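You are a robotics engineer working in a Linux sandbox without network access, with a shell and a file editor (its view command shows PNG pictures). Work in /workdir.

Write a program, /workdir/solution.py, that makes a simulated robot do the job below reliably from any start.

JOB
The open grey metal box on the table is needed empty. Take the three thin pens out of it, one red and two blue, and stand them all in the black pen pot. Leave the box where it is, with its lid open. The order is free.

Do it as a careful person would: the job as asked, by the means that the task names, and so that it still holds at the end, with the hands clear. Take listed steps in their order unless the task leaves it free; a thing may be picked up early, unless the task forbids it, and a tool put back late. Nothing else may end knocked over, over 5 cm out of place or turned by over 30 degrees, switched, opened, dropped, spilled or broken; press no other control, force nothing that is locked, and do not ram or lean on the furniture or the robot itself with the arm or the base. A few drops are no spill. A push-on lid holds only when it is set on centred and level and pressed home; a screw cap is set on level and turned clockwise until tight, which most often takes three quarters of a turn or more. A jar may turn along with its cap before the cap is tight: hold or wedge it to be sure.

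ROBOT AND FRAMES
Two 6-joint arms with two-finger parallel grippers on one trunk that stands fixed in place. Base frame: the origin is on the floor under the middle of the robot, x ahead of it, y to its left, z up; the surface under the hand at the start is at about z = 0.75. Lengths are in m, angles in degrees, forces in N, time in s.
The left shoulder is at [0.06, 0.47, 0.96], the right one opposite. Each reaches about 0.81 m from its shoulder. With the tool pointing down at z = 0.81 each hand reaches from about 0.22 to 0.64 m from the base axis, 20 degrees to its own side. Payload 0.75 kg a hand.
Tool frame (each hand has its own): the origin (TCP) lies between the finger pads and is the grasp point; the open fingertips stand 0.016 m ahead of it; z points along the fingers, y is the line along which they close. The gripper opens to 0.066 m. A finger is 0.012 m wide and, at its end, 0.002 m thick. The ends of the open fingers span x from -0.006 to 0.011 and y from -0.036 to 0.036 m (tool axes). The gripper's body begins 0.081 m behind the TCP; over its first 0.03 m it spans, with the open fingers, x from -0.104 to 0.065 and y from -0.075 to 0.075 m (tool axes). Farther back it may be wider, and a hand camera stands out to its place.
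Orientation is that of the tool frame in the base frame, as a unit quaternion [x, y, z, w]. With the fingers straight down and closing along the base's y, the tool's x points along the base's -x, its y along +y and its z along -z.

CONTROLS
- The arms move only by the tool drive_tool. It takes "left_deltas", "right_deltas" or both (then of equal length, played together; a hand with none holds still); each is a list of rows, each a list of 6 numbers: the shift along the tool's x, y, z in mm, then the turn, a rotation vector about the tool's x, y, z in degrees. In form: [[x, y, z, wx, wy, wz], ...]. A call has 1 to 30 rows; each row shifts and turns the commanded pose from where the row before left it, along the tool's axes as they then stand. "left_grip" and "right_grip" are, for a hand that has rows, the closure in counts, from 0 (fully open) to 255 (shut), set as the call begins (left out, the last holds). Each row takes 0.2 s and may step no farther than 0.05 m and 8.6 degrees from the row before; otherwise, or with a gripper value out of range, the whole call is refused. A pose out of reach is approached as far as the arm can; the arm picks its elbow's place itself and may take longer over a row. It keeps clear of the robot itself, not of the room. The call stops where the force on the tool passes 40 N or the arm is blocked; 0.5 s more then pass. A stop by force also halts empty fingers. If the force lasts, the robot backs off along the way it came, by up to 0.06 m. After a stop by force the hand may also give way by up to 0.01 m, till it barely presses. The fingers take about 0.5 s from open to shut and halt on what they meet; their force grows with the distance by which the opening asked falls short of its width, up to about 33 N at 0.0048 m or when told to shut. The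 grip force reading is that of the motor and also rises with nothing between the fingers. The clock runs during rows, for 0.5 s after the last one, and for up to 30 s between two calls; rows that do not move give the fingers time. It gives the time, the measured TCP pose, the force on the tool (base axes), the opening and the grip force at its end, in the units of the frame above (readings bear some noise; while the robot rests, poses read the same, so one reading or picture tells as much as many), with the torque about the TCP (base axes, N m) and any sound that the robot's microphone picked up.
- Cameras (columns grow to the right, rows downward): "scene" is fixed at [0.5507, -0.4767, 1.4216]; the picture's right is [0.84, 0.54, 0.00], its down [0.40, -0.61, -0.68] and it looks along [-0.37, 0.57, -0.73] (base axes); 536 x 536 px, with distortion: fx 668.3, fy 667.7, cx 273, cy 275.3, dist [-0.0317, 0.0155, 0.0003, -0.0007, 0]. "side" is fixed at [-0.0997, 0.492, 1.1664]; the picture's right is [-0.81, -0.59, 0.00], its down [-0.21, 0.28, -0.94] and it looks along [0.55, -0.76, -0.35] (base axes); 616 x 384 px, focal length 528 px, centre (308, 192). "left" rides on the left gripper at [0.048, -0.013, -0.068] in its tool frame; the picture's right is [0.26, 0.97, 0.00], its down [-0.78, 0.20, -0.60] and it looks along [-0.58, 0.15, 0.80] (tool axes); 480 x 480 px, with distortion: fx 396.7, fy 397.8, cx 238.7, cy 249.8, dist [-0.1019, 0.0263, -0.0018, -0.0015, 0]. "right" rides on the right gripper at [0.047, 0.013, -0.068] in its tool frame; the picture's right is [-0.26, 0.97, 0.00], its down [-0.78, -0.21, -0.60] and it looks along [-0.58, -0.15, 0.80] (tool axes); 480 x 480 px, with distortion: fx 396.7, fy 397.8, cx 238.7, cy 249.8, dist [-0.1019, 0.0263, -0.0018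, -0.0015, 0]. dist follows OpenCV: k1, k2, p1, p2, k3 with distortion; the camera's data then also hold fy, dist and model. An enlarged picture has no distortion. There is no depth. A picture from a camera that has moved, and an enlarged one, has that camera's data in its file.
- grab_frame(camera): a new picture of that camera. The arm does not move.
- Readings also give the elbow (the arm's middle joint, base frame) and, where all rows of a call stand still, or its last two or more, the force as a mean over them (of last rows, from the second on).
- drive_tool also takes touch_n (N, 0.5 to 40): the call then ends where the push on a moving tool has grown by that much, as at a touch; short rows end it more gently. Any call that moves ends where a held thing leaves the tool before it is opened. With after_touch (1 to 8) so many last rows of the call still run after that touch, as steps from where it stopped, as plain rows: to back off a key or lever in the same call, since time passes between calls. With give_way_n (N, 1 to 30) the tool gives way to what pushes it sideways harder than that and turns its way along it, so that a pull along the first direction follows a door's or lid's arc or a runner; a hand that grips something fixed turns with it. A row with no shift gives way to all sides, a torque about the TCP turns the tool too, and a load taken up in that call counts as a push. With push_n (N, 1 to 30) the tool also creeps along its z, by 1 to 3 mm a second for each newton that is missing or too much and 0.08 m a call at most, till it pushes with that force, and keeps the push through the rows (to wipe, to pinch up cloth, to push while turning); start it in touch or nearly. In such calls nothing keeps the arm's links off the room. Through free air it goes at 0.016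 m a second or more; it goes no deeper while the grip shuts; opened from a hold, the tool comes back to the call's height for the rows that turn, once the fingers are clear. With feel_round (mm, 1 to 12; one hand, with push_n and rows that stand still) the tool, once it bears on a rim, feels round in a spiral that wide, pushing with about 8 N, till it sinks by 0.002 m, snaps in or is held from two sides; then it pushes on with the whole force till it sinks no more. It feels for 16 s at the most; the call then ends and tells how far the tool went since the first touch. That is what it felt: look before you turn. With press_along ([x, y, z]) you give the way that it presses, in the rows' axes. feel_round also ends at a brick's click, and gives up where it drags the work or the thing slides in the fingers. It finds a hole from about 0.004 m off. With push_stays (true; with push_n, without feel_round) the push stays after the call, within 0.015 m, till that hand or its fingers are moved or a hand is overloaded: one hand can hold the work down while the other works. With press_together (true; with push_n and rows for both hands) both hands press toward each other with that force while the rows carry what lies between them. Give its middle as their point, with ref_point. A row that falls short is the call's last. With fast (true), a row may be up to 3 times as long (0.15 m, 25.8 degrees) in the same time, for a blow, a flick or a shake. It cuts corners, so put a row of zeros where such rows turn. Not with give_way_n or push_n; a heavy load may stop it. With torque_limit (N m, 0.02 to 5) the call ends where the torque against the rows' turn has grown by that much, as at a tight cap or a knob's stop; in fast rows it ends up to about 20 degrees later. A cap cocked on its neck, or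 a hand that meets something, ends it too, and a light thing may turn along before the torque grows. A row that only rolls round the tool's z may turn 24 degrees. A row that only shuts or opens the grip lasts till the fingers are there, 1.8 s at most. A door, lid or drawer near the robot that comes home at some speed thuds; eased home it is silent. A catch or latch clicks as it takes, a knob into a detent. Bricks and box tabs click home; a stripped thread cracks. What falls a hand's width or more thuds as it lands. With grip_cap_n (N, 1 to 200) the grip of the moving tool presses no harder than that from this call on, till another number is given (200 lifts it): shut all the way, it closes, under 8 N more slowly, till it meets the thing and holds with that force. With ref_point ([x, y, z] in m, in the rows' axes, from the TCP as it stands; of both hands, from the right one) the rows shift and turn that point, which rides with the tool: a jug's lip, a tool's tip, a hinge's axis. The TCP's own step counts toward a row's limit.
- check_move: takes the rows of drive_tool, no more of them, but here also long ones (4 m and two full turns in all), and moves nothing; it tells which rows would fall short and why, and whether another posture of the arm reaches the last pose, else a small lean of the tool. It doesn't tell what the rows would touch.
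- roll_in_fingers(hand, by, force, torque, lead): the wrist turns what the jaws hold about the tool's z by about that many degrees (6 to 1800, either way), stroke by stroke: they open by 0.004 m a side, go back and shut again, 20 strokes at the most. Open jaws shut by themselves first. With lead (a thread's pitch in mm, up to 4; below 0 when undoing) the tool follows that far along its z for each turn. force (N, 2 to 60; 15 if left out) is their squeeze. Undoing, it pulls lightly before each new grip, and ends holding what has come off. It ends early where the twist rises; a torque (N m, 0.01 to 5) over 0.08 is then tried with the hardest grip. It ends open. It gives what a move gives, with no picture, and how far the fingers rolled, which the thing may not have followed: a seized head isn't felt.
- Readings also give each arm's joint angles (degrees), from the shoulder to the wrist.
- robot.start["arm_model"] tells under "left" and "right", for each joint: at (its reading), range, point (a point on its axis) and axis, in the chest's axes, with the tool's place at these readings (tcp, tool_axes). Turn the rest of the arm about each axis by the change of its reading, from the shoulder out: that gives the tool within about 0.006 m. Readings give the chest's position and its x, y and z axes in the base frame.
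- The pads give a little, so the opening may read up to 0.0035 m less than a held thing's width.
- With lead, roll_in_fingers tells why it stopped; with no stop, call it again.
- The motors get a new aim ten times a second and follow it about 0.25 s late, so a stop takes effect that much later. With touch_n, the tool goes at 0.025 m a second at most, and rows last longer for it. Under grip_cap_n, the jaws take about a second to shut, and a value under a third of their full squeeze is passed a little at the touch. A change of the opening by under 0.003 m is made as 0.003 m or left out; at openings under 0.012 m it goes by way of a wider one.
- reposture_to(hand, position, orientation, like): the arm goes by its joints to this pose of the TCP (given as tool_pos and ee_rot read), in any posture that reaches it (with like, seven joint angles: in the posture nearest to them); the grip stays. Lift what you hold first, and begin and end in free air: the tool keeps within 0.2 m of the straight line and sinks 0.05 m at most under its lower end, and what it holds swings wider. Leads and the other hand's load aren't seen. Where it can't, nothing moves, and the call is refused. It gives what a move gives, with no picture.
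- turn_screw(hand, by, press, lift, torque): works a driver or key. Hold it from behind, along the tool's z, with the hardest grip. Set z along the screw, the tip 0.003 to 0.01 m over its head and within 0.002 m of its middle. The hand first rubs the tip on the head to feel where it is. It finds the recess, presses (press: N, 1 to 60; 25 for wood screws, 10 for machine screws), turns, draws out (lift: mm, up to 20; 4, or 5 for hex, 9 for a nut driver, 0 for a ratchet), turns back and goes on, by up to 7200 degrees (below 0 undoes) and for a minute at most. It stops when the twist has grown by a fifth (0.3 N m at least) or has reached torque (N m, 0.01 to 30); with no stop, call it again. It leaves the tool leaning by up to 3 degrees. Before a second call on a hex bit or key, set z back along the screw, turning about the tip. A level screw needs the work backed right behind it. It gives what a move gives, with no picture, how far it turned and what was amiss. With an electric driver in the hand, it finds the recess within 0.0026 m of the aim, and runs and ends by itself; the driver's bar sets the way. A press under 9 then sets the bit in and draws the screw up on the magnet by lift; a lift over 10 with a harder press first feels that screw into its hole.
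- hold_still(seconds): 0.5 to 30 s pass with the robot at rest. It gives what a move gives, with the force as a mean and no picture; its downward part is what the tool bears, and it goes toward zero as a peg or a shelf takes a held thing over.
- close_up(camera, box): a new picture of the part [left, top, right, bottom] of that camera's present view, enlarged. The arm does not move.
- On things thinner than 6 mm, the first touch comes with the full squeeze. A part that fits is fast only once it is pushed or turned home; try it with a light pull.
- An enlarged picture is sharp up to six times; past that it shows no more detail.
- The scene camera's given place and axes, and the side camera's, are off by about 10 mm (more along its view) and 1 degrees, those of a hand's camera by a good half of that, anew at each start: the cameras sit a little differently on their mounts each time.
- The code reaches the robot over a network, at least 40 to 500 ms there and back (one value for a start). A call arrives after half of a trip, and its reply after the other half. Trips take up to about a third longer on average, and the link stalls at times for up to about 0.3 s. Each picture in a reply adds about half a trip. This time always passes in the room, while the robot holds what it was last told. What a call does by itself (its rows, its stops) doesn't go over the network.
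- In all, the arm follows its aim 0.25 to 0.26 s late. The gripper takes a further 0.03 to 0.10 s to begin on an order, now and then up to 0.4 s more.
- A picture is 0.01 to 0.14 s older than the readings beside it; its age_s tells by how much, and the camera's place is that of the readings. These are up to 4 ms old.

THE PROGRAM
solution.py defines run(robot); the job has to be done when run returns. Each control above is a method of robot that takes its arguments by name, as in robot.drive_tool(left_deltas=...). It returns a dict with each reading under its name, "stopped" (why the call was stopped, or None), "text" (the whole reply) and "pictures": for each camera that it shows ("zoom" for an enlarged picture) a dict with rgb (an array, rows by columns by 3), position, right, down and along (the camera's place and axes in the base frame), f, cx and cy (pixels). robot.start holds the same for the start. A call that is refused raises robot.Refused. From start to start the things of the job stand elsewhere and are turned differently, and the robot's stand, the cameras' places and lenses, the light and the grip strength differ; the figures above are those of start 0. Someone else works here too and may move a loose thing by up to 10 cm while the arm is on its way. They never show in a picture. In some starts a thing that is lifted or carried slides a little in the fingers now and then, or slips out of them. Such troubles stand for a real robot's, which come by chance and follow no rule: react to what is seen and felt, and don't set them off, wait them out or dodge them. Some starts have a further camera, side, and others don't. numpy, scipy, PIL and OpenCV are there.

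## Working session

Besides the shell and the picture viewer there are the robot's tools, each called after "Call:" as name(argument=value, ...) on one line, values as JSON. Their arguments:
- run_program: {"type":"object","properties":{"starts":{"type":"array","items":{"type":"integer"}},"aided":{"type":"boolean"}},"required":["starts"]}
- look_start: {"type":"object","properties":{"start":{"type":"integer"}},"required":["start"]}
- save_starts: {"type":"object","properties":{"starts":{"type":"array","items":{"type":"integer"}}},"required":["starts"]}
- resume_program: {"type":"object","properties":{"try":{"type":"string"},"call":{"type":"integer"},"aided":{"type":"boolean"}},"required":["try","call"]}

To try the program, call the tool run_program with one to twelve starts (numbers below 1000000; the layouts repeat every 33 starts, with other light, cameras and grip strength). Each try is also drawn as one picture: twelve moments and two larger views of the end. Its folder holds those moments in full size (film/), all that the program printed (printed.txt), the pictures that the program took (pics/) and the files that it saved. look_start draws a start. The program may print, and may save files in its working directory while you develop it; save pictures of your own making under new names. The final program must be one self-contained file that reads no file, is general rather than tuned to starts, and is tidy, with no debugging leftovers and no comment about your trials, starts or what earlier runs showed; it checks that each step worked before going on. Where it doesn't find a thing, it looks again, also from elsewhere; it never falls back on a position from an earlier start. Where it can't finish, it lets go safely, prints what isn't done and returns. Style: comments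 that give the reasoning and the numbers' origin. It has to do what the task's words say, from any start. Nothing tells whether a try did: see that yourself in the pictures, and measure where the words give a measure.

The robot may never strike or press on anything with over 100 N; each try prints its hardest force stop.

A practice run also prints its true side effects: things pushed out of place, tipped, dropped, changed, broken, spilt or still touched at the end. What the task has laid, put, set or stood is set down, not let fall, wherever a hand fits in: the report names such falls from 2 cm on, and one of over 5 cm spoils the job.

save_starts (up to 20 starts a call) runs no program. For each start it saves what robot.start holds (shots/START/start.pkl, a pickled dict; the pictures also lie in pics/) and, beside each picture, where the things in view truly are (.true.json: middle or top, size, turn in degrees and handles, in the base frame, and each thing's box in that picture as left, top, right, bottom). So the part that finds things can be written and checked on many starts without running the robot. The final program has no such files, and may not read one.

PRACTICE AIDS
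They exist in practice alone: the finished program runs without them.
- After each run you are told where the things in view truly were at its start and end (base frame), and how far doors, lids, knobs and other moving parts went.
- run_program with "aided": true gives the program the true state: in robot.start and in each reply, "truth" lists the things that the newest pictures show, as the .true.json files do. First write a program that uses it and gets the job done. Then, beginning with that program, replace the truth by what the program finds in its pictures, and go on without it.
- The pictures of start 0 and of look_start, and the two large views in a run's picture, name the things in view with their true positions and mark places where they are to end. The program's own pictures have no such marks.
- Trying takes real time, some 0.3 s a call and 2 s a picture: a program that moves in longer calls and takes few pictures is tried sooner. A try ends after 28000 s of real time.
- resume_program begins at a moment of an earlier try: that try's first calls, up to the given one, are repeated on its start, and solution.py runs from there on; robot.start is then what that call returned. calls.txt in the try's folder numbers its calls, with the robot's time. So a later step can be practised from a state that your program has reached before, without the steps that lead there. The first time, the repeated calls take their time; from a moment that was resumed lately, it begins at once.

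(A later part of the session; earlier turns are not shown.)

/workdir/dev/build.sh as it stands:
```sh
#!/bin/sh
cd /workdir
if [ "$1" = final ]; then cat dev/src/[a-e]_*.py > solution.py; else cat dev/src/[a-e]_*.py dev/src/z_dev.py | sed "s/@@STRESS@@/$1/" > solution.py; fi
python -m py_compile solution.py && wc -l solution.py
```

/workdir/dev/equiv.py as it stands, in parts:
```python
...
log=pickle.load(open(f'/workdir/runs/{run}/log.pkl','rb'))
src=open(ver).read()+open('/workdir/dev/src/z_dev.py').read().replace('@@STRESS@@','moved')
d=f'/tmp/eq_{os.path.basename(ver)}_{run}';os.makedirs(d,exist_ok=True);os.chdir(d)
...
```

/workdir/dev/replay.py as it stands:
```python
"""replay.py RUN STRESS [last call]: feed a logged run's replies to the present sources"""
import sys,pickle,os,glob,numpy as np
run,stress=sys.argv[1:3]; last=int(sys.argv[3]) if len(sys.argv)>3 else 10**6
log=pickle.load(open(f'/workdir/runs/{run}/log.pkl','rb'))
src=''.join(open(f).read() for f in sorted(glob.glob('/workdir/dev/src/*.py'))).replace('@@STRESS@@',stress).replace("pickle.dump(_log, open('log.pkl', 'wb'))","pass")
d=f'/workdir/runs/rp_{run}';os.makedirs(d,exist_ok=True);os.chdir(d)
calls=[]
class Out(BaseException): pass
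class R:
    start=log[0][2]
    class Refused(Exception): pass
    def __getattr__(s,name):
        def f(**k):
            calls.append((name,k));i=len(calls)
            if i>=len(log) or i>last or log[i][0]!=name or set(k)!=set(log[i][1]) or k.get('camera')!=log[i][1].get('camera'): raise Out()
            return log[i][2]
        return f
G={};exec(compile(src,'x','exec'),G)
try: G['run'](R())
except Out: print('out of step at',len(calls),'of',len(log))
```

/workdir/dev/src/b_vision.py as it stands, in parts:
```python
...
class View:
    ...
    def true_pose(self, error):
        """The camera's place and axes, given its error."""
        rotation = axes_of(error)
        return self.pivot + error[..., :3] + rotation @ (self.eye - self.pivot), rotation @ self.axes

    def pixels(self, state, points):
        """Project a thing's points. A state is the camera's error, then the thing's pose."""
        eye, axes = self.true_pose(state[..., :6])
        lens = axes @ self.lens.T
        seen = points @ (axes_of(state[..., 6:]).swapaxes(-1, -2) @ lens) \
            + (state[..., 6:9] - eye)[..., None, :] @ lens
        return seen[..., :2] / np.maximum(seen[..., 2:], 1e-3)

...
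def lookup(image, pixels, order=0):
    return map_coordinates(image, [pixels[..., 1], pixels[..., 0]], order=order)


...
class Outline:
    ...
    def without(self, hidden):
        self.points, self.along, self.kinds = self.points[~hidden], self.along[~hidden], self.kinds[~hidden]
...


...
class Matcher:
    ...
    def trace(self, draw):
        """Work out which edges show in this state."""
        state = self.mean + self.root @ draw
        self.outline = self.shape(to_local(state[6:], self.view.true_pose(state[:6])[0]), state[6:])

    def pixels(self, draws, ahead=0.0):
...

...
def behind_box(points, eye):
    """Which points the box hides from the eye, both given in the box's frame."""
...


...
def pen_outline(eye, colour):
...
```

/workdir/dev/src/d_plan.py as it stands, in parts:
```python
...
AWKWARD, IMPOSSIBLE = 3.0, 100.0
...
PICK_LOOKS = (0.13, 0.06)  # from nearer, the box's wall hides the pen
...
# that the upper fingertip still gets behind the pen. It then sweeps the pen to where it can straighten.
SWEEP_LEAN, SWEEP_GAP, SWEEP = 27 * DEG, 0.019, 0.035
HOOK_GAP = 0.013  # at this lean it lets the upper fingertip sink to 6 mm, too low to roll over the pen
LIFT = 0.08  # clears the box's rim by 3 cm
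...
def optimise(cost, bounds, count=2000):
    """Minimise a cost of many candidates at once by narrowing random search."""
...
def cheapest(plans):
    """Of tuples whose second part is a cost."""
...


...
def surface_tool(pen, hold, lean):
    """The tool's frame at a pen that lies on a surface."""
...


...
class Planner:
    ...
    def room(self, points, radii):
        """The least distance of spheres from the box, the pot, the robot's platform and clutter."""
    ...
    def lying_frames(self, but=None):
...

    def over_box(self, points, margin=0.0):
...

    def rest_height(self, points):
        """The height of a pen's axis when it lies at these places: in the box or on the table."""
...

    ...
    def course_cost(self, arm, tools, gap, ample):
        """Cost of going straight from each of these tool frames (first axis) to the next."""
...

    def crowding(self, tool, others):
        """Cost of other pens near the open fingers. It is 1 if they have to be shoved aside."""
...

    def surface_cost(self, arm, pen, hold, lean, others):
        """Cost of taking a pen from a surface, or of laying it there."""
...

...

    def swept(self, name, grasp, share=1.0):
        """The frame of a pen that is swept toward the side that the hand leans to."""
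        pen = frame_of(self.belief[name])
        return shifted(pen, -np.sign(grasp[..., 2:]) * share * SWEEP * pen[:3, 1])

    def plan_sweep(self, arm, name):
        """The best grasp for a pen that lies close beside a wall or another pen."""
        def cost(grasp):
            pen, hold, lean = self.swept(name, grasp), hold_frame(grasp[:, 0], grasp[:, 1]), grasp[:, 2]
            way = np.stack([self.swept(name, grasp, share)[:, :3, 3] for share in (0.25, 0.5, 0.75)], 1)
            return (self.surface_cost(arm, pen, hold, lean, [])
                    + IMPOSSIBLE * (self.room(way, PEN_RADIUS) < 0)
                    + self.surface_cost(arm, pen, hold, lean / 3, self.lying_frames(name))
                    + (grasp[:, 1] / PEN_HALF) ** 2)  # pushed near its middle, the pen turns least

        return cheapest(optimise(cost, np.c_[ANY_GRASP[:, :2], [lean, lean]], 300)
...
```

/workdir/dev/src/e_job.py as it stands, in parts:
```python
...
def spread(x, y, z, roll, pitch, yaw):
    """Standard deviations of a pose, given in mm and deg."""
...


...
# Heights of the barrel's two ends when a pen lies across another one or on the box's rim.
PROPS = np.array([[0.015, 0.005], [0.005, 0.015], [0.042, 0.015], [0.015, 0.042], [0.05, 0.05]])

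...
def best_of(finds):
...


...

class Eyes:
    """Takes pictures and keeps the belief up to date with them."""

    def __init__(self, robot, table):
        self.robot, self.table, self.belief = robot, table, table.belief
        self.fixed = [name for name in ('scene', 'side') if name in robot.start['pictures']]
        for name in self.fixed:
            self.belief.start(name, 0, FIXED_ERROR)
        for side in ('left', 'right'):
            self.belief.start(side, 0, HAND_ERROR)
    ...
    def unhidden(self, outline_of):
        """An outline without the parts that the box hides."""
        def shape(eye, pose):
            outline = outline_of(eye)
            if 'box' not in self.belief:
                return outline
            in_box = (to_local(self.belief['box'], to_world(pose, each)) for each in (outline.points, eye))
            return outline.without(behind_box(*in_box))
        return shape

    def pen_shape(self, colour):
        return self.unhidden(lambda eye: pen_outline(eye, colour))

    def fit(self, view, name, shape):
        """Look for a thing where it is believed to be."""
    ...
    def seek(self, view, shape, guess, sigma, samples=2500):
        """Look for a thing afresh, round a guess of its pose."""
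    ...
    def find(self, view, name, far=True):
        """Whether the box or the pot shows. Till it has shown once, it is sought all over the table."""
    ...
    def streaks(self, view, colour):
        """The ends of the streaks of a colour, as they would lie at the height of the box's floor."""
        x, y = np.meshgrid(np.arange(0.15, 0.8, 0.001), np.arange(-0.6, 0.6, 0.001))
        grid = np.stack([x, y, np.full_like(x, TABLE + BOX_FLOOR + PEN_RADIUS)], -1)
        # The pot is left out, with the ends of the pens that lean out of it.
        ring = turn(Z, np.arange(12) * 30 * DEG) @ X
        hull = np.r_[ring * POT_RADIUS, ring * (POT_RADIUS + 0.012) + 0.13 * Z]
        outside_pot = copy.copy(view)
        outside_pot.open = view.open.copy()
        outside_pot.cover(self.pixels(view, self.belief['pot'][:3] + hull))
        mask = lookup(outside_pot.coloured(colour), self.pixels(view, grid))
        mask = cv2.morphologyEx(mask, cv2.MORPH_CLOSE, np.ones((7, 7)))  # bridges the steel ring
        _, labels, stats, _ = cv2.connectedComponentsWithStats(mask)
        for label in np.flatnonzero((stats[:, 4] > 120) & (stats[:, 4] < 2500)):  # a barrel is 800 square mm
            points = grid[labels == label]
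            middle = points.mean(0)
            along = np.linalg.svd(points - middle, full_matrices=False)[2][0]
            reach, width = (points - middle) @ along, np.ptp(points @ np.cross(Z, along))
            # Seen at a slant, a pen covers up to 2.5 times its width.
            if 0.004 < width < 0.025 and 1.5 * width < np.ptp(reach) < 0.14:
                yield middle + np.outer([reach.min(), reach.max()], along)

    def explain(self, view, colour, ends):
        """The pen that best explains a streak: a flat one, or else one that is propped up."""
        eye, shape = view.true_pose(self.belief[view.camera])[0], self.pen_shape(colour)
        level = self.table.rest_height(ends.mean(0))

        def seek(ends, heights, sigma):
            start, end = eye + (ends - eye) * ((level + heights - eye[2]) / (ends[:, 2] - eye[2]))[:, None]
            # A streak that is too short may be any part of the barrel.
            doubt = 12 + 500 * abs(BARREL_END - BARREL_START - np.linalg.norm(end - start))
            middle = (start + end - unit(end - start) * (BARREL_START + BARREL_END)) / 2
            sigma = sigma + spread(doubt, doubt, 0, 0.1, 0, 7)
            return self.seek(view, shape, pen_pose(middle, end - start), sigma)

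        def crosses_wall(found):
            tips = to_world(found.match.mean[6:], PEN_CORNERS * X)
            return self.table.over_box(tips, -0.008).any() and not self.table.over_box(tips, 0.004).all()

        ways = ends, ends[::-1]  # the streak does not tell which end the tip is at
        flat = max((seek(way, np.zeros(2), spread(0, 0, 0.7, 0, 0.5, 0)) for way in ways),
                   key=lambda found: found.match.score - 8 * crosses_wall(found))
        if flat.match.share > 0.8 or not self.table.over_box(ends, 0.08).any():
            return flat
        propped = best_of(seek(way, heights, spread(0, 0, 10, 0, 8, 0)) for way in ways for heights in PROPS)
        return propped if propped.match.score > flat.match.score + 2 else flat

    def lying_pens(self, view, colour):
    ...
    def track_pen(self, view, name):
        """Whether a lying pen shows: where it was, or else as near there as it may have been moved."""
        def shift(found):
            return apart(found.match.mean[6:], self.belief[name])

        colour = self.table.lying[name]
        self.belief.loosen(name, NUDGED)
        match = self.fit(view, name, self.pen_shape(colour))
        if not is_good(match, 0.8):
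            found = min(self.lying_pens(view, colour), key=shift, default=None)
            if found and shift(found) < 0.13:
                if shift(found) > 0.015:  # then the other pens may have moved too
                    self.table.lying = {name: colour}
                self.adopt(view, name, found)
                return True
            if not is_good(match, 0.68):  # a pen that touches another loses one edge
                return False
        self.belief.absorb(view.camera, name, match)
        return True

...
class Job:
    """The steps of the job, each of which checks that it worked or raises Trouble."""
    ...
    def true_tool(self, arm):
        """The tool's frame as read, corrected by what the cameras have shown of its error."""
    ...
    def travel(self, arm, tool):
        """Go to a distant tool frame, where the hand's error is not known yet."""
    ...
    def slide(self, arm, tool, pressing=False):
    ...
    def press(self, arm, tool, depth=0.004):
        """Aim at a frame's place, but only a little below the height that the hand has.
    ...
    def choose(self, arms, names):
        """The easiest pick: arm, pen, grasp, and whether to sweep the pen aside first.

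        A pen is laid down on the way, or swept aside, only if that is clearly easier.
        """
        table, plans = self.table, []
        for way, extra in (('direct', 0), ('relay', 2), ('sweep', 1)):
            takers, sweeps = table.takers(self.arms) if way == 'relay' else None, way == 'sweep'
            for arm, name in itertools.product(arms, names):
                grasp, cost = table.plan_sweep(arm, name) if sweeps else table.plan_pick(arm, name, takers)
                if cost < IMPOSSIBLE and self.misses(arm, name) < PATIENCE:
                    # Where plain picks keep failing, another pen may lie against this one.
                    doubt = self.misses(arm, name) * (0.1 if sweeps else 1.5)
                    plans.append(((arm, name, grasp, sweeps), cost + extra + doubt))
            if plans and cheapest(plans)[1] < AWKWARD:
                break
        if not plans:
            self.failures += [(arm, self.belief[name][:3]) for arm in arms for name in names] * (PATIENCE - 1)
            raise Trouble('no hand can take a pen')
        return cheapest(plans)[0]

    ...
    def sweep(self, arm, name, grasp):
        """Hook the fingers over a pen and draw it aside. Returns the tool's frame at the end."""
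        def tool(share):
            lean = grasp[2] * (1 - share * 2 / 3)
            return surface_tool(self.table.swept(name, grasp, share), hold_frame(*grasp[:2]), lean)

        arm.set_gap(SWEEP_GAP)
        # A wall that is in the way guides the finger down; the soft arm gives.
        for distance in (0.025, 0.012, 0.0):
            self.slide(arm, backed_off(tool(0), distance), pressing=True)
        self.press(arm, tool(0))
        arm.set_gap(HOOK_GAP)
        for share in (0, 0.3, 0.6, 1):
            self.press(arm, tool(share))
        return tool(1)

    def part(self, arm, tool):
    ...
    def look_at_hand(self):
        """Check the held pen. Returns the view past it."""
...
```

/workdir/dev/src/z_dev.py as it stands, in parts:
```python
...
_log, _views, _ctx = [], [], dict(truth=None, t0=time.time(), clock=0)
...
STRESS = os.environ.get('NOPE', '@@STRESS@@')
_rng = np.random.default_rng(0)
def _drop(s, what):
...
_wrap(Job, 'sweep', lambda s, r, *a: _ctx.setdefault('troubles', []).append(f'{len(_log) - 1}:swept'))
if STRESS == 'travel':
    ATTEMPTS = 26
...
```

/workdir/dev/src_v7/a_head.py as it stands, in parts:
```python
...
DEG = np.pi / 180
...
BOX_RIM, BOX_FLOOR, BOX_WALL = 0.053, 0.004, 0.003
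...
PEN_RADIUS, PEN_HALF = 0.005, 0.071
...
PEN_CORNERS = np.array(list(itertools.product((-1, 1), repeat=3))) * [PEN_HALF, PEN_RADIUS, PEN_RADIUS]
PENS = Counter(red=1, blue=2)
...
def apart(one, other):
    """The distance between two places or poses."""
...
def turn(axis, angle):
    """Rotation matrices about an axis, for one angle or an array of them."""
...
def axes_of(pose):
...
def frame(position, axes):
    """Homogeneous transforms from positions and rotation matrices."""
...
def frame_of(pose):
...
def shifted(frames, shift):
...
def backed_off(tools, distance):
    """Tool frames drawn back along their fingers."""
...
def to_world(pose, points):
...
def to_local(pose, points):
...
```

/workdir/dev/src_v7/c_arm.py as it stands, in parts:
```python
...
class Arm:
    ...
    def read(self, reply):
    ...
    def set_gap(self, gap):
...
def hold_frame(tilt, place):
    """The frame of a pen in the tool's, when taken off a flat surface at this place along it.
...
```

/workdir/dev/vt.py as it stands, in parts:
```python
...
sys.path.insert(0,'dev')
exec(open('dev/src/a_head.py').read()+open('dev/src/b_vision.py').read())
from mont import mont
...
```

View /tmp/m1.png

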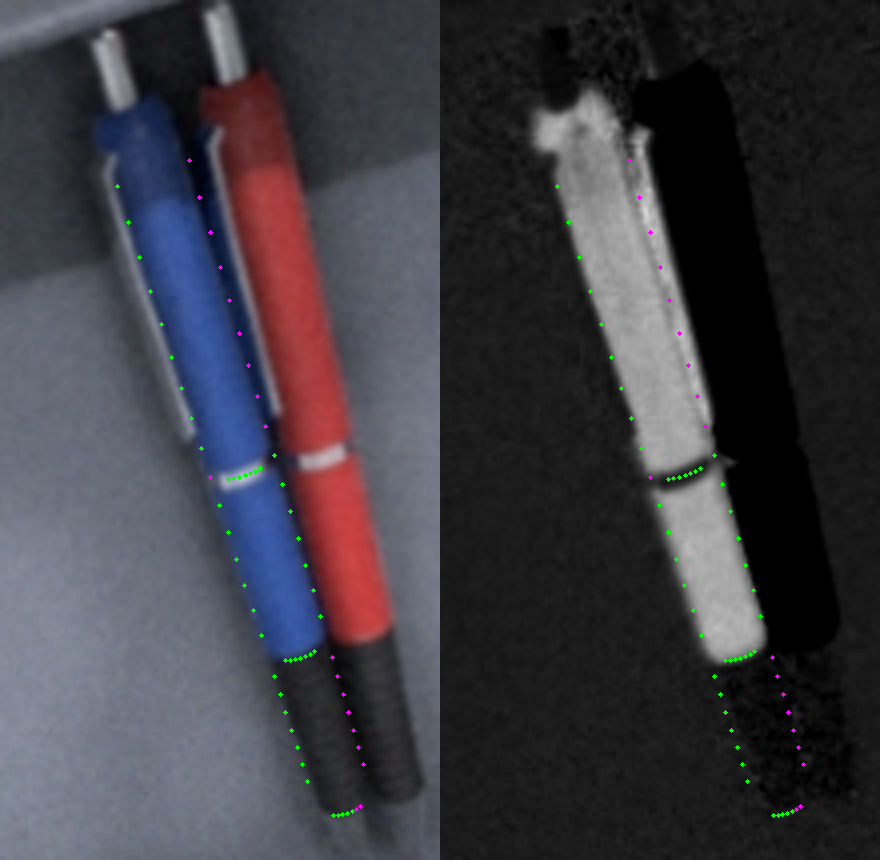

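```bash
cd /workdir && cp dev/src_v7/b_vision.py dev/src/b_vision.py && grep -n "pen_shape\|def shape\|lambda eye, _\|self.shape" dev/src/*.py && python - <<'E'
def sub(p, old, new):
    s=open(p).read(); assert s.count(old)==1,(p,old,s.count(old)); open(p,'w').write(s.replace(old,new))
b='dev/src/b_vision.py'; d='dev/src/d_plan.py'; e='dev/src/e_job.py'; z='dev/src/z_dev.py'
sub(b,"view.true_pose(state[:6])[0]), state[6:])","view.true_pose(state[:6])[0]), state)")
sub(e,"""        def shape(eye, pose):
            outline = outline_of(eye)
            if 'box' not in self.belief:
                return outline
            in_box = (to_local(self.belief['box'], to_world(pose, each)) for each in (outline.points, eye))
            return outline.without(behind_box(*in_box))
        return shape

    def pen_shape(self, colour):
        return self.unhidden(lambda eye: pen_outline(eye, colour))
""","""        def shape(eye, state):
            outline = outline_of(eye)
            if 'box' not in self.belief:
                return outline
            places = (to_world(state[6:], each) for each in (outline.points, eye))
            return outline.without(behind_box(*(to_local(self.belief['box'], each) for each in places)))
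        return shape

    def pen_shape(self, view, colour):
        \"\"\"The outline of a lying pen. A flank shows no edge where the next pen's colour adjoins it.\"\"\"
        whole, barrels = self.unhidden(lambda eye: pen_outline(eye, colour)), sum(map(view.coloured, PENS))

        def shape(eye, state):
            outline = whole(eye, state)
            adjoins = lookup(barrels, view.pixels(state, outline.points * [1, 2.2, 2.2])) > 0
            return outline.without(adjoins & (abs(outline.along[:, 0]) > 0.9))
        return shape
""")
sub(e,"self.pen_shape(colour)\n        level","self.pen_shape(view, colour)\n        level")
sub(e,"self.fit(view, name, self.pen_shape(colour))","self.fit(view, name, self.pen_shape(view, colour))")
sub(e,"""        for label in np.flatnonzero((stats[:, 4] > 120) & (stats[:, 4] < 2500)):  # a barrel is 800 square mm
            points = grid[labels == label]
            middle = points.mean(0)
            along = np.linalg.svd(points - middle, full_matrices=False)[2][0]
            reach, width = (points - middle) @ along, np.ptp(points @ np.cross(Z, along))
            # Seen at a slant, a pen covers up to 2.5 times its width.
            if 0.004 < width < 0.025 and 1.5 * width < np.ptp(reach) < 0.14:
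                yield middle + np.outer([reach.min(), reach.max()], along)
""","""        eye = view.true_pose(self.belief[view.camera])[0]
        for label in np.flatnonzero((stats[:, 4] > 120) & (stats[:, 4] < 3000)):  # a barrel is 800 square mm
            rest, strips = grid[labels == label], []
            while len(strips) < PENS[colour] and len(rest) > stats[label, 4] / 5:  # pens that touch merge
                ends, rest = cut_strip(rest, eye)
                strips.append(ends)
            if len(rest) < stats[label, 4] / 3:  # else the patch has not the shape of pens
                yield from (ends for ends in strips if 0.015 < apart(*ends) < 0.14)
""")
sub(e,"""class Eyes:
""","""def cut_strip(points, eye):
    \"\"\"The ends of the strip, a pen wide, that best fits a level patch of points; and the other points.\"\"\"
    middle = points.mean(0)

    def outside(strips):
        across = turn(Z, strips[..., 0]) @ Y
        half = PEN_RADIUS * np.hypot(1, across @ (eye - middle) / (eye - middle)[2])  # wider at a slant
        return abs((points - middle) @ across.T - strips[..., 1]) - half

    def cost(strips):
        # Points just outside count against a strip, so of two pens side by side it fits one, not the middle.
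        beyond = outside(strips)
        return (np.clip(beyond / 0.002, -1, 0.5) * (beyond < 0.004)).sum(0)

    best = optimise(cost, [[0, -0.04], [np.pi, 0.04]], 300)[0]
    inside, (along, across, _) = outside(best) < 0.002, turn(Z, best[0]).T
    reach = (points[inside] - middle) @ along
    return middle + best[1] * across + np.outer([reach.min(), reach.max()], along), points[~inside]


class Eyes:
""")
sub(e,"PROPS = np.array([[0.015, 0.005], [0.005, 0.015], [0.042, 0.015], [0.015, 0.042], [0.05, 0.05]])",
      "PROPS = np.array([[0.015, 0.005], [0.002, 0.012], [0.042, 0.015], [0.005, 0.038], [0.05, 0.05]])")
sub(e,"""        def crosses_wall(found):
            tips = to_world(found.match.mean[6:], PEN_CORNERS * X)
            return self.table.over_box(tips, -0.008).any() and not self.table.over_box(tips, 0.004).all()
""","""        def crosses_wall(found):
            tips = to_world(found.match.mean[6:], PEN_CORNERS * X)
            return self.table.over_box(tips, -0.008).any() and not self.table.over_box(tips, 0.004).all()

        def propped_score(found):
            # One view hardly tells heights, but the pen's lower end must be down, or else up on the rim.
            tips = to_world(found.match.mean[6:], PEN_CORNERS * X)
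            height = (tips[:, 2] - self.table.rest_height(tips)).min()
            return found.match.score - 0.5 * (np.clip(height, 0, abs(BOX_RIM - height)) / 0.004) ** 2
""")
sub(e,"""        propped = best_of(seek(way, heights, spread(0, 0, 10, 0, 8, 0)) for way in ways for heights in PROPS)
        return propped if propped.match.score > flat.match.score + 2 else flat
""","""        propped = max((seek(way, heights, spread(0, 0, 10, 0, 8, 0)) for way in ways for heights in PROPS),
                      key=propped_score)
        return propped if propped_score(propped) > flat.match.score + 2 else flat
""")
# the sweep
sub(d,"""SWEEP_LEAN, SWEEP_GAP, SWEEP = 27 * DEG, 0.019, 0.035""","""SWEEP_LEAN, SWEEP_GAP, SWEEP = 27 * DEG, 0.019, 0.04""")
sub(d,"""    def swept(self, name, grasp, share=1.0):
        \"\"\"The frame of a pen that is swept toward the side that the hand leans to.\"\"\"
        pen = frame_of(self.belief[name])
        return shifted(pen, -np.sign(grasp[..., 2:]) * share * SWEEP * pen[:3, 1])

    def plan_sweep(self, arm, name):
        \"\"\"The best grasp for a pen that lies close beside a wall or another pen.\"\"\"
        def cost(grasp):
            pen, hold, lean = self.swept(name, grasp), hold_frame(grasp[:, 0], grasp[:, 1]), grasp[:, 2]
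            way = np.stack([self.swept(name, grasp, share)[:, :3, 3] for share in (0.25, 0.5, 0.75)], 1)
            return (self.surface_cost(arm, pen, hold, lean, [])
                    + IMPOSSIBLE * (self.room(way, PEN_RADIUS) < 0)
                    + self.surface_cost(arm, pen, hold, lean / 3, self.lying_frames(name))
                    + (grasp[:, 1] / PEN_HALF) ** 2)  # pushed near its middle, the pen turns least
""","""    def sweep_tool(self, name, grasp, share):
        \"\"\"The tool's frame on its way with a pen to the side that it leans to. It straightens by half.\"\"\"
        pen, lean = frame_of(self.belief[name]), grasp[..., 2]
        pen = shifted(pen, -np.sign(grasp[..., 2:]) * share * SWEEP * pen[:3, 1])
        return surface_tool(pen, hold_frame(grasp[..., 0], grasp[..., 1]), lean * (1 - share / 2))

    def plan_sweep(self, arm, name):
        \"\"\"The best grasp for a pen that lies close beside a wall.\"\"\"
        def cost(grasp):
            # At first the finger's back lies against the wall, so the room is checked from a little later on.
            start, *way = (self.sweep_tool(name, grasp, share) for share in (0, 0.5, 0.75, 1))
            tools = [backed_off(start, distance) for distance in PICK_LOOKS]
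            tools += [*way, shifted(way[-1], LIFT * Z)]
            return (self.course_cost(arm, np.array(tools), SWEEP_GAP, 0.008)
                    + self.crowding(way[-1], self.lying_frames(name))
                    + (grasp[:, 1] / PEN_HALF) ** 2)  # pushed near its middle, the pen turns least
""")
sub(e,"""        def tool(share):
            lean = grasp[2] * (1 - share * 2 / 3)
            return surface_tool(self.table.swept(name, grasp, share), hold_frame(*grasp[:2]), lean)

        arm.set_gap(SWEEP_GAP)
        # A wall that is in the way guides the finger down; the soft arm gives.
        for distance in (0.025, 0.012, 0.0):
            self.slide(arm, backed_off(tool(0), distance), pressing=True)
        self.press(arm, tool(0))
        arm.set_gap(HOOK_GAP)
        for share in (0, 0.3, 0.6, 1):
            self.press(arm, tool(share))
        return tool(1)
""","""        tools = [self.table.sweep_tool(name, grasp, share) for share in (0, 0.3, 0.6, 1)]
        arm.set_gap(SWEEP_GAP)
        # A wall that is in the way guides the finger down; the soft arm gives.
        for distance in (0.025, 0.012, 0.0):
            self.slide(arm, backed_off(tools[0], distance), pressing=True)
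        self.press(arm, tools[0])
        arm.set_gap(HOOK_GAP)
        for tool in tools:
            self.press(arm, tool)
        return tools[-1]
""")
sub(e,"(('direct', 0), ('relay', 2), ('sweep', 1))","(('direct', 0), ('relay', 2), ('sweep', 3))")
E
python dev/replay.py 028_start11 pair 55; dev/say.sh rp_028_start11 200 | grep -e 'fit@5[0-9]' -e PENS | head -20; OMP_NUM_THREADS=1 OPENBLAS_NUM_THREADS=1 timeout 540 python dev/walls.py back front side
```

```text
dev/src/b_vision.py:194:        self.view, self.shape, self.mean, self.root = view, shape, mean, np.linalg.cholesky(cov)
dev/src/b_vision.py:209:        self.outline = self.shape(to_local(state[6:], self.view.true_pose(state[:6])[0]), state[6:])
dev/src/e_job.py:64:            match = Matcher(view, lambda eye, _: finger_outline(eye, arm.gap),
dev/src/e_job.py:99:        def shape(eye, pose):
dev/src/e_job.py:107:    def pen_shape(self, colour):
dev/src/e_job.py:138:        shape = self.unhidden(pot_outline) if name == 'pot' else lambda eye, _: box_outline(eye)
dev/src/e_job.py:179:        eye, shape = view.true_pose(self.belief[view.camera])[0], self.pen_shape(colour)
dev/src/e_job.py:231:        match = self.fit(view, name, self.pen_shape(colour))
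dev/src/e_job.py:247:        match = Matcher(view.within(pen), lambda eye, _: pen_outline(eye, held.colour), np.zeros(12),
dev/src/e_job.py:259:        def shape(eye, _):
dev/src/e_job.py:278:            finds = [self.seek(view, lambda eye, _: pen_outline(eye, colour), guess,
calls 52 clock 143 real 24  ['40:T-pair']
out of step at 53 of 189
   PENS [('red 0', 'red', array([359.3,  53.5, 759. ,   0. ,   0. ,  -1.9])), ('blue 0', 'blue', array([359.1,   3.7, 759. ,  -0. ,   0. ,  -2. ])), ('blue 1', 'blue', array([359.4, 103.2, 759. ,   0.
   PENS [('red 0', 'red', array([359.3,  50.4, 759. ,  -0. ,   0. ,  -1. ])), ('blue 0', 'blue', array([358.2,  39.8, 759. ,   0. ,   0. ,  -0.8])), ('blue 1', 'blue', array([359.6,  99.8, 759. ,   0.
   fit@50 right light line sc 14.4 sh 0.75 chi 1.1 cam [-1.2  3.3  5.4  1.5  0.9  0.3] obj [360.   46.2 750.   -0.   -0.   -0.2]
   fit@50 right light line sc 14.7 sh 0.77 chi 0.9 cam [-0.   0.1  5.6  1.4  1.   0. ] obj [361.2  42.3 750.   -0.   -0.   -0.4]
   fit@50 right dark step sc 12.8 sh 0.83 chi 1.1 cam [-1.3  3.8  5.5  1.5  0.9  0. ] obj [359.   37.3 759.   -0.    0.2   0.9]
   fit@52 right light line sc 19.7 sh 0.83 chi 0.5 cam [-1.1  4.   6.   1.4  0.7  0.2] obj [359.7  45.9 750.   -0.   -0.   -0.6]
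   fit@52 right dark step sc 12.5 sh 0.79 chi 0.1 cam [-1.1  4.   6.   1.4  0.7  0.2] obj [358.7  36.9 759.   -0.    0.2   1. ]
   fit@52 right dark step sc 12.9 sh 0.80 chi 0.2 cam [-1.   4.   6.   1.4  0.7  0.2] obj [358.7  36.9 759.    0.    0.    1. ]
   fit@52 right dark step sc 5.6 sh 0.57 chi 0.2 cam [-0.9  4.   6.   1.4  0.7  0.2] obj [316.6  36.2 759.    0.    0.  180.7]
   fit@52 right dark step sc 12.7 sh 0.79 chi 0.5 cam [-1.   4.   6.   1.4  0.7  0.2] obj [355.9  36.8 766.1  -0.    3.3   1. ]
   fit@52 right dark step sc 12.1 sh 0.80 chi 1.3 cam [-1.2  4.   6.   1.4  0.7  0.2] obj [357.3  36.9 762.2  -0.    1.4   0.9]
   fit@52 right dark step sc 12.0 sh 0.79 chi 1.2 cam [-0.9  4.   6.   1.4  0.7  0.2] obj [350.5  36.8 780.    0.    8.6   0.8]
   fit@52 right dark step sc 10.9 sh 0.73 chi 0.3 cam [-1.3  3.9  6.   1.4  0.7  0.2] obj [351.4  37.  789.1  -0.  -26.5   1.3]
   fit@52 right dark step sc 11.3 sh 0.80 chi 2.0 cam [-1.   3.9  6.   1.4  0.7  0.2] obj [342.7  36.8 800.1   0.   14.4   0.9]
   fit@52 right dark step sc 7.2 sh 0.62 chi 1.3 cam [-2.6  4.   6.   1.4  0.8  0.2] obj [331.4  36.4 764.9   0.    7.4 180.7]
   fit@52 right dark step sc 6.9 sh 0.60 chi 0.9 cam [-2.1  4.   6.   1.4  0.7  0.2] obj [ 329.8   36.4  770.7    0.    -6.4 -179.5]
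   fit@52 right dark step sc 8.0 sh 0.63 chi 0.5 cam [-1.6  3.9  6.   1.4  0.7  0.2] obj [ 324.9   36.4  789.5   -0.   -19.6 -179.7]
   fit@52 right dark step sc 7.2 sh 0.59 chi 0.2 cam [-1.3  4.   6.   1.4  0.7  0.2] obj [318.2  98.6 759.    0.    0.  178.8]
   fit@52 right dark step sc 6.3 sh 0.80 chi 3.6 cam [-1.3  7.3  5.9  1.5  0.7  0.2] obj [358.5  40.4 759.   -0.    0.    1. ]
   fit@52 right dark step sc 6.1 sh 0.55 chi 0.5 cam [-1.4  3.9  6.   1.4  0.7  0.3] obj [318.3  97.4 763.    0.    8.  176.5]
 0 back: rS-27|lS 27|lS-27|lS 27 front: lS 27|lS-27|lS 27|lS-27 side: lS 27|lS-27|lS-27|lS 27
 1 back: lS-27|lS 27|lS-27|lS 27 front: lS 27|lS-27|lS 27|lS-27 side: lS 27|lS-27|lS-27|lS 27
 2 back: lS-27|lS 27|lS-27|lS 27 front: lS 27|lS-27|lS 27|lS-27 side: lS 27|lS-27|lS-27|lS 27
 3 back: lS-27|lS 27|lS-27|lS 27 front: -----|-----|-----|----- side: lS 27|lS-27|lS-27|lS 27
 4 back: rS-27|rS 27|lS-27|lS 27 front: rS 27|rS-27|lS 27|lS-27 side: lS 27|lS-27|rS-27|rS 27
11 back: rS-27|lS 27|rS-27|lS 27 front: lS 27|lS-27|lS 27|lS-27 side: lS 27|lS-27|lS-27|lS 27
15 back: lS-27|lS 27|lS-27|lS 27 front: lS 27|lS-27|lS 27|lS-27 side: lS 27|lS-27|lS-27|lS 27
16 back: rS-27|rS 27|rS-27|rS 27 front: rS 27|rS-27|rS 27|rS-27 side: rS 27|rS-27|rS-27|rS 27
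18 back: lS-27|lS 27|lS-27|lS 27 front: lS 27|lS-27|lS 27|lS-27 side: lS 27|lS-27|lS-27|-----
```

```bash
cd /workdir && python - <<'E'
def sub(p, old, new):
    s=open(p).read(); assert s.count(old)==1,(p,old,s.count(old)); open(p,'w').write(s.replace(old,new))
z='dev/src/z_dev.py'
sub(z,"""if STRESS == 'travel':""","""if STRESS == 'cross':
    ATTEMPTS = 24
    _put = Job.put_away
    def _put_away(s):
        if _ctx.get('drops', 0) < 2 and len(s.table.standing) >= _ctx.setdefault('after', _rng.integers(3)):
            s.look_at_hand(); arm = s.held.arm; box = s.belief['box']
            side = (-1) ** (_ctx.get('drops', 0) + _ctx.setdefault('k0', _rng.integers(2))); at = to_world(box, np.array([side * (0.082 - _rng.uniform(0.008, 0.013)), _rng.uniform(-0.04, 0.04), 0.052]))
            goals = [surface_tool(frame(at, axes_of(box) @ turn(Z, h * DEG)), s.held.hold, l * DEG) for h in (90, -90) for l in range(-35, 36, 5)]
            goal, cost = cheapest((g, s.table.course_cost(arm, np.array([shifted(g, 0.05 * Z), shifted(g, 0.02 * Z)]), 0.018, 0.02)) for g in goals)
            if cost < 100:
                s.travel(arm, shifted(goal, 0.05 * Z)); v = s.look_at_hand(); s.eyes.find(v, 'box', far=False)
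                goal = shifted(goal, s.belief['box'][:3] - box[:3]); s.slide(arm, shifted(goal, 0.015 * Z)); s.slide(arm, goal)
                _drop(s, 'back' if side > 0 else 'front')
        _put(s)
    Job.put_away = _put_away
if STRESS == 'rain':
    ATTEMPTS = 24
    _move = Job.move
    def _moved(s, arm, path, **k):
        if s.held and s.held.arm is arm and k.get('step') and len(path) > 10 and _ctx.get('drops', 0) < 3 and s.table.over_box(s.true_tool(arm)[:3, 3]):
            _move(s, arm, path[:_rng.integers(1, 12)], **k); _drop(s, 'rain')
        _move(s, arm, path, **k)
    Job.move = _moved
if STRESS == 'travel':""")
E
dev/build.sh cross
```

```text
1910 solution.py
```

Call:
run_program(starts=[34,35,37,44,49,51], aided=true)

```text
start 34: the program ran to its end; ended at 656 s after 270 calls; force stops 0; side effects: none; picture: runs/029_start34/film.png
truly, at the start (base frame, m): pen middle [0.45, 0.02, 0.759], turned 0.0 degrees; pen pot top [0.475, -0.155, 0.754], turned -8.0 degrees; pen middle [0.45, 0.07, 0.759], turned 0.0 degrees; pen middle [0.45, 0.12, 0.759], turned 0.0 degrees; cash box hook middle [0.359, 0.159, 0.782], turned to 70.0 degrees (shut 0.0, open 70.0); cash box lid middle [0.58, 0.07, 0.883], turned to 105.0 degrees (shut 0.0, open 105.0); cash box middle [0.452, 0.07, 0.776], turned -90.0 degrees; pen pot middle [0.475, -0.155, 0.799], turned -8.0 degrees
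truly, at the end (base frame, m): pen middle [0.48, -0.159, 0.813], turned -165.0 degrees; pen pot top [0.475, -0.155, 0.754], turned -8.0 degrees; pen middle [0.464, -0.159, 0.813], turned 77.0 degrees; pen middle [0.466, -0.143, 0.814], turned 16.0 degrees; pen pot middle [0.475, -0.155, 0.799], turned -8.0 degrees
truly, parts that move: cash box hook turns from 0 (shut) to 70 (open) degrees: 70 at the start, 70 to 70 on the way, 70 at the end; cash box lid turns from 0 (shut) to 105 (open) degrees: 105 at the start, 105 to 105 on the way, 105 at the end
calls 270 clock 656 real 710 r9/9.0/-1.3 l-1/8.8/-0.0 l-27/8.8/-1.4 l27/8.8/-1.3 l-27/8.8/0.0 l-2/8.8/0.0 [2, 3, 2] ['103:LOST', '125:swept', '130:LOST', '151:swept', '162:T-back', '182:swept', '193:T-front', '214:swept']

start 35: the program ran to its end; ended at 534 s after 211 calls; force stops 0; side effects: none; picture: runs/029_start35/film.png
truly, at the start (base frame, m): pen middle [0.5, 0.178, 0.759], turned 0.0 degrees; pen pot top [0.414, -0.094, 0.754], turned 174.0 degrees; pen middle [0.5, 0.228, 0.759], turned 0.0 degrees; pen middle [0.5, 0.278, 0.759], turned 0.0 degrees; cash box hook middle [0.409, 0.317, 0.782], turned to 70.0 degrees (shut 0.0, open 70.0); pen pot middle [0.414, -0.094, 0.799], turned 174.0 degrees; cash box middle [0.502, 0.228, 0.776], turned -90.0 degrees; cash box lid middle [0.63, 0.228, 0.883], turned to 105.0 degrees (shut 0.0, open 105.0)
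truly, at the end (base frame, m): pen middle [0.398, -0.112, 0.821], turned 89.0 degrees; pen pot top [0.414, -0.094, 0.754], turned 174.0 degrees; pen middle [0.412, -0.098, 0.813], turned 84.0 degrees; pen middle [0.424, -0.102, 0.814], turned 78.0 degrees; cash box hook middle [0.419, 0.321, 0.782], turned to 70.0 degrees (shut 0.0, open 70.0)
truly, parts that move: cash box hook turns from 0 (shut) to 70 (open) degrees: 70 at the start, 70 to 70 on the way, 70 at the end; cash box lid turns from 0 (shut) to 105 (open) degrees: 105 at the start, 105 to 105 on the way, 105 at the end
calls 211 clock 534 real 592 l2/11.7/-1.1 l-0/11.4/-2.2 l1/9.1/-0.6 l27/9.1/-2.0 l1/11.2/-1.4 l2/11.4/-1.8 [-1, 0, -1] ['36:T-back', '63:T-front', '118:swept']

start 37: the program ran to its end; ended at 672 s after 304 calls; force stops 0; side effects: none; picture: runs/029_start37/film.png
truly, at the start (base frame, m): pen middle [0.45, -0.043, 0.759], turned 0.0 degrees; pen pot top [0.35, -0.262, 0.754], turned -89.0 degrees; pen middle [0.45, 0.007, 0.759], turned 0.0 degrees; pen middle [0.45, 0.057, 0.759], turned 0.0 degrees; cash box hook middle [0.359, 0.096, 0.782], turned to 70.0 degrees (shut 0.0, open 70.0); pen pot middle [0.35, -0.262, 0.799], turned -89.0 degrees; cash box middle [0.452, 0.007, 0.776], turned -90.0 degrees; cash box lid middle [0.58, 0.007, 0.883], turned to 105.0 degrees (shut 0.0, open 105.0); small flat parcel middle [0.626, -0.345, 0.761], turned -108.0 degrees; long flat parcel middle [0.686, -0.357, 0.814], turned -54.0 degrees; red basket middle [0.71, -0.41, 0.81], turned -90.0 degrees; thin stick parcel middle [0.693, -0.472, 0.766], turned -18.0 degrees; big parcel middle [0.77, -0.357, 0.786], turned -90.0 degrees; square parcel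 middle [0.648, -0.531, 0.77], turned -95.0 degrees
truly, at the end (base frame, m): pen middle [0.349, -0.255, 0.813], turned -31.0 degrees; pen pot top [0.35, -0.262, 0.754], turned -89.0 degrees; pen middle [0.357, -0.263, 0.813], turned -131.0 degrees; pen middle [0.329, -0.257, 0.821], turned -44.0 degrees; pen pot middle [0.35, -0.262, 0.799], turned -89.0 degrees
truly, parts that move: cash box hook turns from 0 (shut) to 70 (open) degrees: 70 at the start, 70 to 70 on the way, 70 at the end; cash box lid turns from 0 (shut) to 105 (open) degrees: 105 at the start, 105 to 105 on the way, 105 at the end
calls 304 clock 672 real 743 r2/10.9/-0.5 r-3/8.7/4.7 r10/9.0/0.0 r14/9.0/-0.7 l27/9.2/-1.8 r12/9.0/-0.2 r-11/9.2/-0.3 [1, 3, 2] ['38:LOST', '99:T-back', '125:T-front', '146:swept', '181:LOST', '202:LOST', '258:swept', '263:LOST']

start 44: the program ran to its end; ended at 594 s after 249 calls; force stops 0; side effects: none; picture: runs/029_start44/film.png
truly, at the start (base frame, m): pen middle [0.358, 0.0, 0.759], turned 0.0 degrees; pen pot top [0.418, -0.224, 0.754], turned 3.0 degrees; pen middle [0.358, 0.05, 0.759], turned 0.0 degrees; pen middle [0.358, 0.1, 0.759], turned 0.0 degrees; cash box lid middle [0.488, 0.05, 0.883], turned to 105.0 degrees (shut 0.0, open 105.0); cash box hook middle [0.267, 0.139, 0.782], turned to 70.0 degrees (shut 0.0, open 70.0); cash box middle [0.36, 0.05, 0.776], turned -90.0 degrees; pen pot middle [0.418, -0.224, 0.799], turned 3.0 degrees
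truly, at the end (base frame, m): pen middle [0.424, -0.218, 0.812], turned 180.0 degrees; pen pot top [0.418, -0.224, 0.754], turned 3.0 degrees; pen middle [0.409, -0.223, 0.813], turned -72.0 degrees; pen middle [0.415, -0.244, 0.815], turned 153.0 degrees; pen pot middle [0.418, -0.224, 0.799], turned 3.0 degrees
truly, parts that move: cash box lid turns from 0 (shut) to 105 (open) degrees: 105 at the start, 105 to 105 on the way, 105 at the end; cash box hook turns from 0 (shut) to 70 (open) degrees: 70 at the start, 70 to 70 on the way, 70 at the end
calls 249 clock 594 real 679 r-0/9.2/0.0 r7/9.2/-0.0 r13/8.8/0.0 r-27/11.7/-0.3 r27/11.7/-0.7 [6, 2, 4] ['107:T-back', '128:swept', '139:T-front', '156:the pen is not where it was', '173:the pen is not where it was', '200:swept', '204:there is no pen in the right hand', '224:swept']

start 49: the program ran to its end; ended at 478 s after 218 calls; force stops 0; side effects: none; picture: runs/029_start49/film.png
truly, at the start (base frame, m): pen middle [0.45, -0.122, 0.759], turned 0.0 degrees; pen pot top [0.436, -0.344, 0.754], turned 115.0 degrees; pen middle [0.45, -0.072, 0.759], turned 0.0 degrees; pen middle [0.45, -0.022, 0.759], turned 0.0 degrees; pen pot middle [0.436, -0.344, 0.799], turned 115.0 degrees; cash box hook middle [0.359, 0.017, 0.782], turned to 70.0 degrees (shut 0.0, open 70.0); cash box lid middle [0.58, -0.072, 0.883], turned to 105.0 degrees (shut 0.0, open 105.0); small flat parcel middle [0.626, -0.395, 0.761], turned -108.0 degrees; cash box middle [0.452, -0.072, 0.776], turned -90.0 degrees; long flat parcel middle [0.686, -0.407, 0.814], turned -54.0 degrees; red basket middle [0.71, -0.46, 0.81], turned -90.0 degrees; thin stick parcel middle [0.693, -0.522, 0.766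], turned -18.0 degrees; big parcel middle [0.77, -0.407, 0.786], turned -90.0 degrees; square parcel middle [0.648, -0.581, 0.77], turned -95.0 degrees
truly, at the end (base frame, m): pen middle [0.425, -0.357, 0.814], turned 150.0 degrees; pen pot top [0.427, -0.343, 0.754], turned 117.0 degrees; pen middle [0.431, -0.345, 0.812], turned 148.0 degrees; pen middle [0.414, -0.338, 0.814], turned 49.0 degrees; pen pot middle [0.427, -0.343, 0.799], turned 117.0 degrees; long flat parcel middle [0.686, -0.407, 0.814], turned -54.0 degrees; small flat parcel middle [0.626, -0.395, 0.761], turned -108.0 degrees; red basket middle [0.71, -0.46, 0.81], turned -90.0 degrees; square parcel middle [0.648, -0.581, 0.77], turned -95.0 degrees; cash box lid middle [0.593, -0.07, 0.883], turned to 105.0 degrees (shut 0.0, open 105.0); thin stick parcel middle [0.693, -0.522, 0.766], turned -18.0 degrees
truly, parts that move: cash box hook turns from 0 (shut) to 70 (open) degrees: 70 at the start, 70 to 70 on the way, 70 at the end; cash box lid turns from 0 (shut) to 105 (open) degrees: 105 at the start, 105 to 105 on the way, 105 at the end
calls 218 clock 478 real 552 r0/11.2/-0.5 r1/10.9/-1.0 r4/10.9/-2.0 r-27/8.8/-1.9 r-2/11.9/-1.6 r27/8.8/-2.0 [3, 1, 13] ['71:T-back', '98:T-front', '118:swept', '190:swept']

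start 51: the program ran to its end; ended at 643 s after 298 calls; force stops 0; side effects: none; picture: runs/029_start51/film.png
truly, at the start (base frame, m): pen middle [0.45, 0.181, 0.759], turned 0.0 degrees; pen pot top [0.38, -0.128, 0.754], turned 135.0 degrees; pen middle [0.45, 0.231, 0.759], turned 0.0 degrees; pen middle [0.45, 0.281, 0.759], turned 0.0 degrees; cash box hook middle [0.359, 0.32, 0.782], turned to 70.0 degrees (shut 0.0, open 70.0); cash box middle [0.452, 0.231, 0.776], turned -90.0 degrees; cash box lid middle [0.58, 0.231, 0.883], turned to 105.0 degrees (shut 0.0, open 105.0); pen pot middle [0.38, -0.128, 0.799], turned 135.0 degrees
truly, at the end (base frame, m): pen middle [0.381, -0.114, 0.814], turned -23.0 degrees; pen pot top [0.38, -0.128, 0.754], turned 135.0 degrees; pen middle [0.382, -0.133, 0.813], turned 139.0 degrees; pen middle [0.372, -0.122, 0.814], turned 30.0 degrees; cash box hook middle [0.363, 0.317, 0.782], turned to 70.0 degrees (shut 0.0, open 70.0); cash box lid middle [0.586, 0.231, 0.883], turned to 105.0 degrees (shut 0.0, open 105.0); cash box middle [0.457, 0.229, 0.776], turned -89.0 degrees; long flat parcel middle [0.686, -0.407, 0.814], turned -54.0 degrees; pen pot middle [0.38, -0.128, 0.799], turned 135.0 degrees; small flat parcel middle [0.626, -0.395, 0.761], turned -108.0 degrees
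truly, parts that move: cash box hook turns from 0 (shut) to 70 (open) degrees: 70 at the start, 70 to 70 on the way, 70 at the end; cash box lid turns from 0 (shut) to 105 (open) degrees: 105 at the start, 105 to 105 on the way, 105 at the end
calls 298 clock 643 real 715 l0/11.6/-1.9 l1/11.4/-2.2 l-1/9.3/-0.7 l-27/9.5/-2.2 r0/11.8/-1.2 l27/8.9/-3.2 r3/11.6/-1.6 [3, 0, 1] ['39:T-front', '66:T-back', '122:swept', '126:there is no pen in the left hand', '146:swept', '220:swept', '256:LOST']
```

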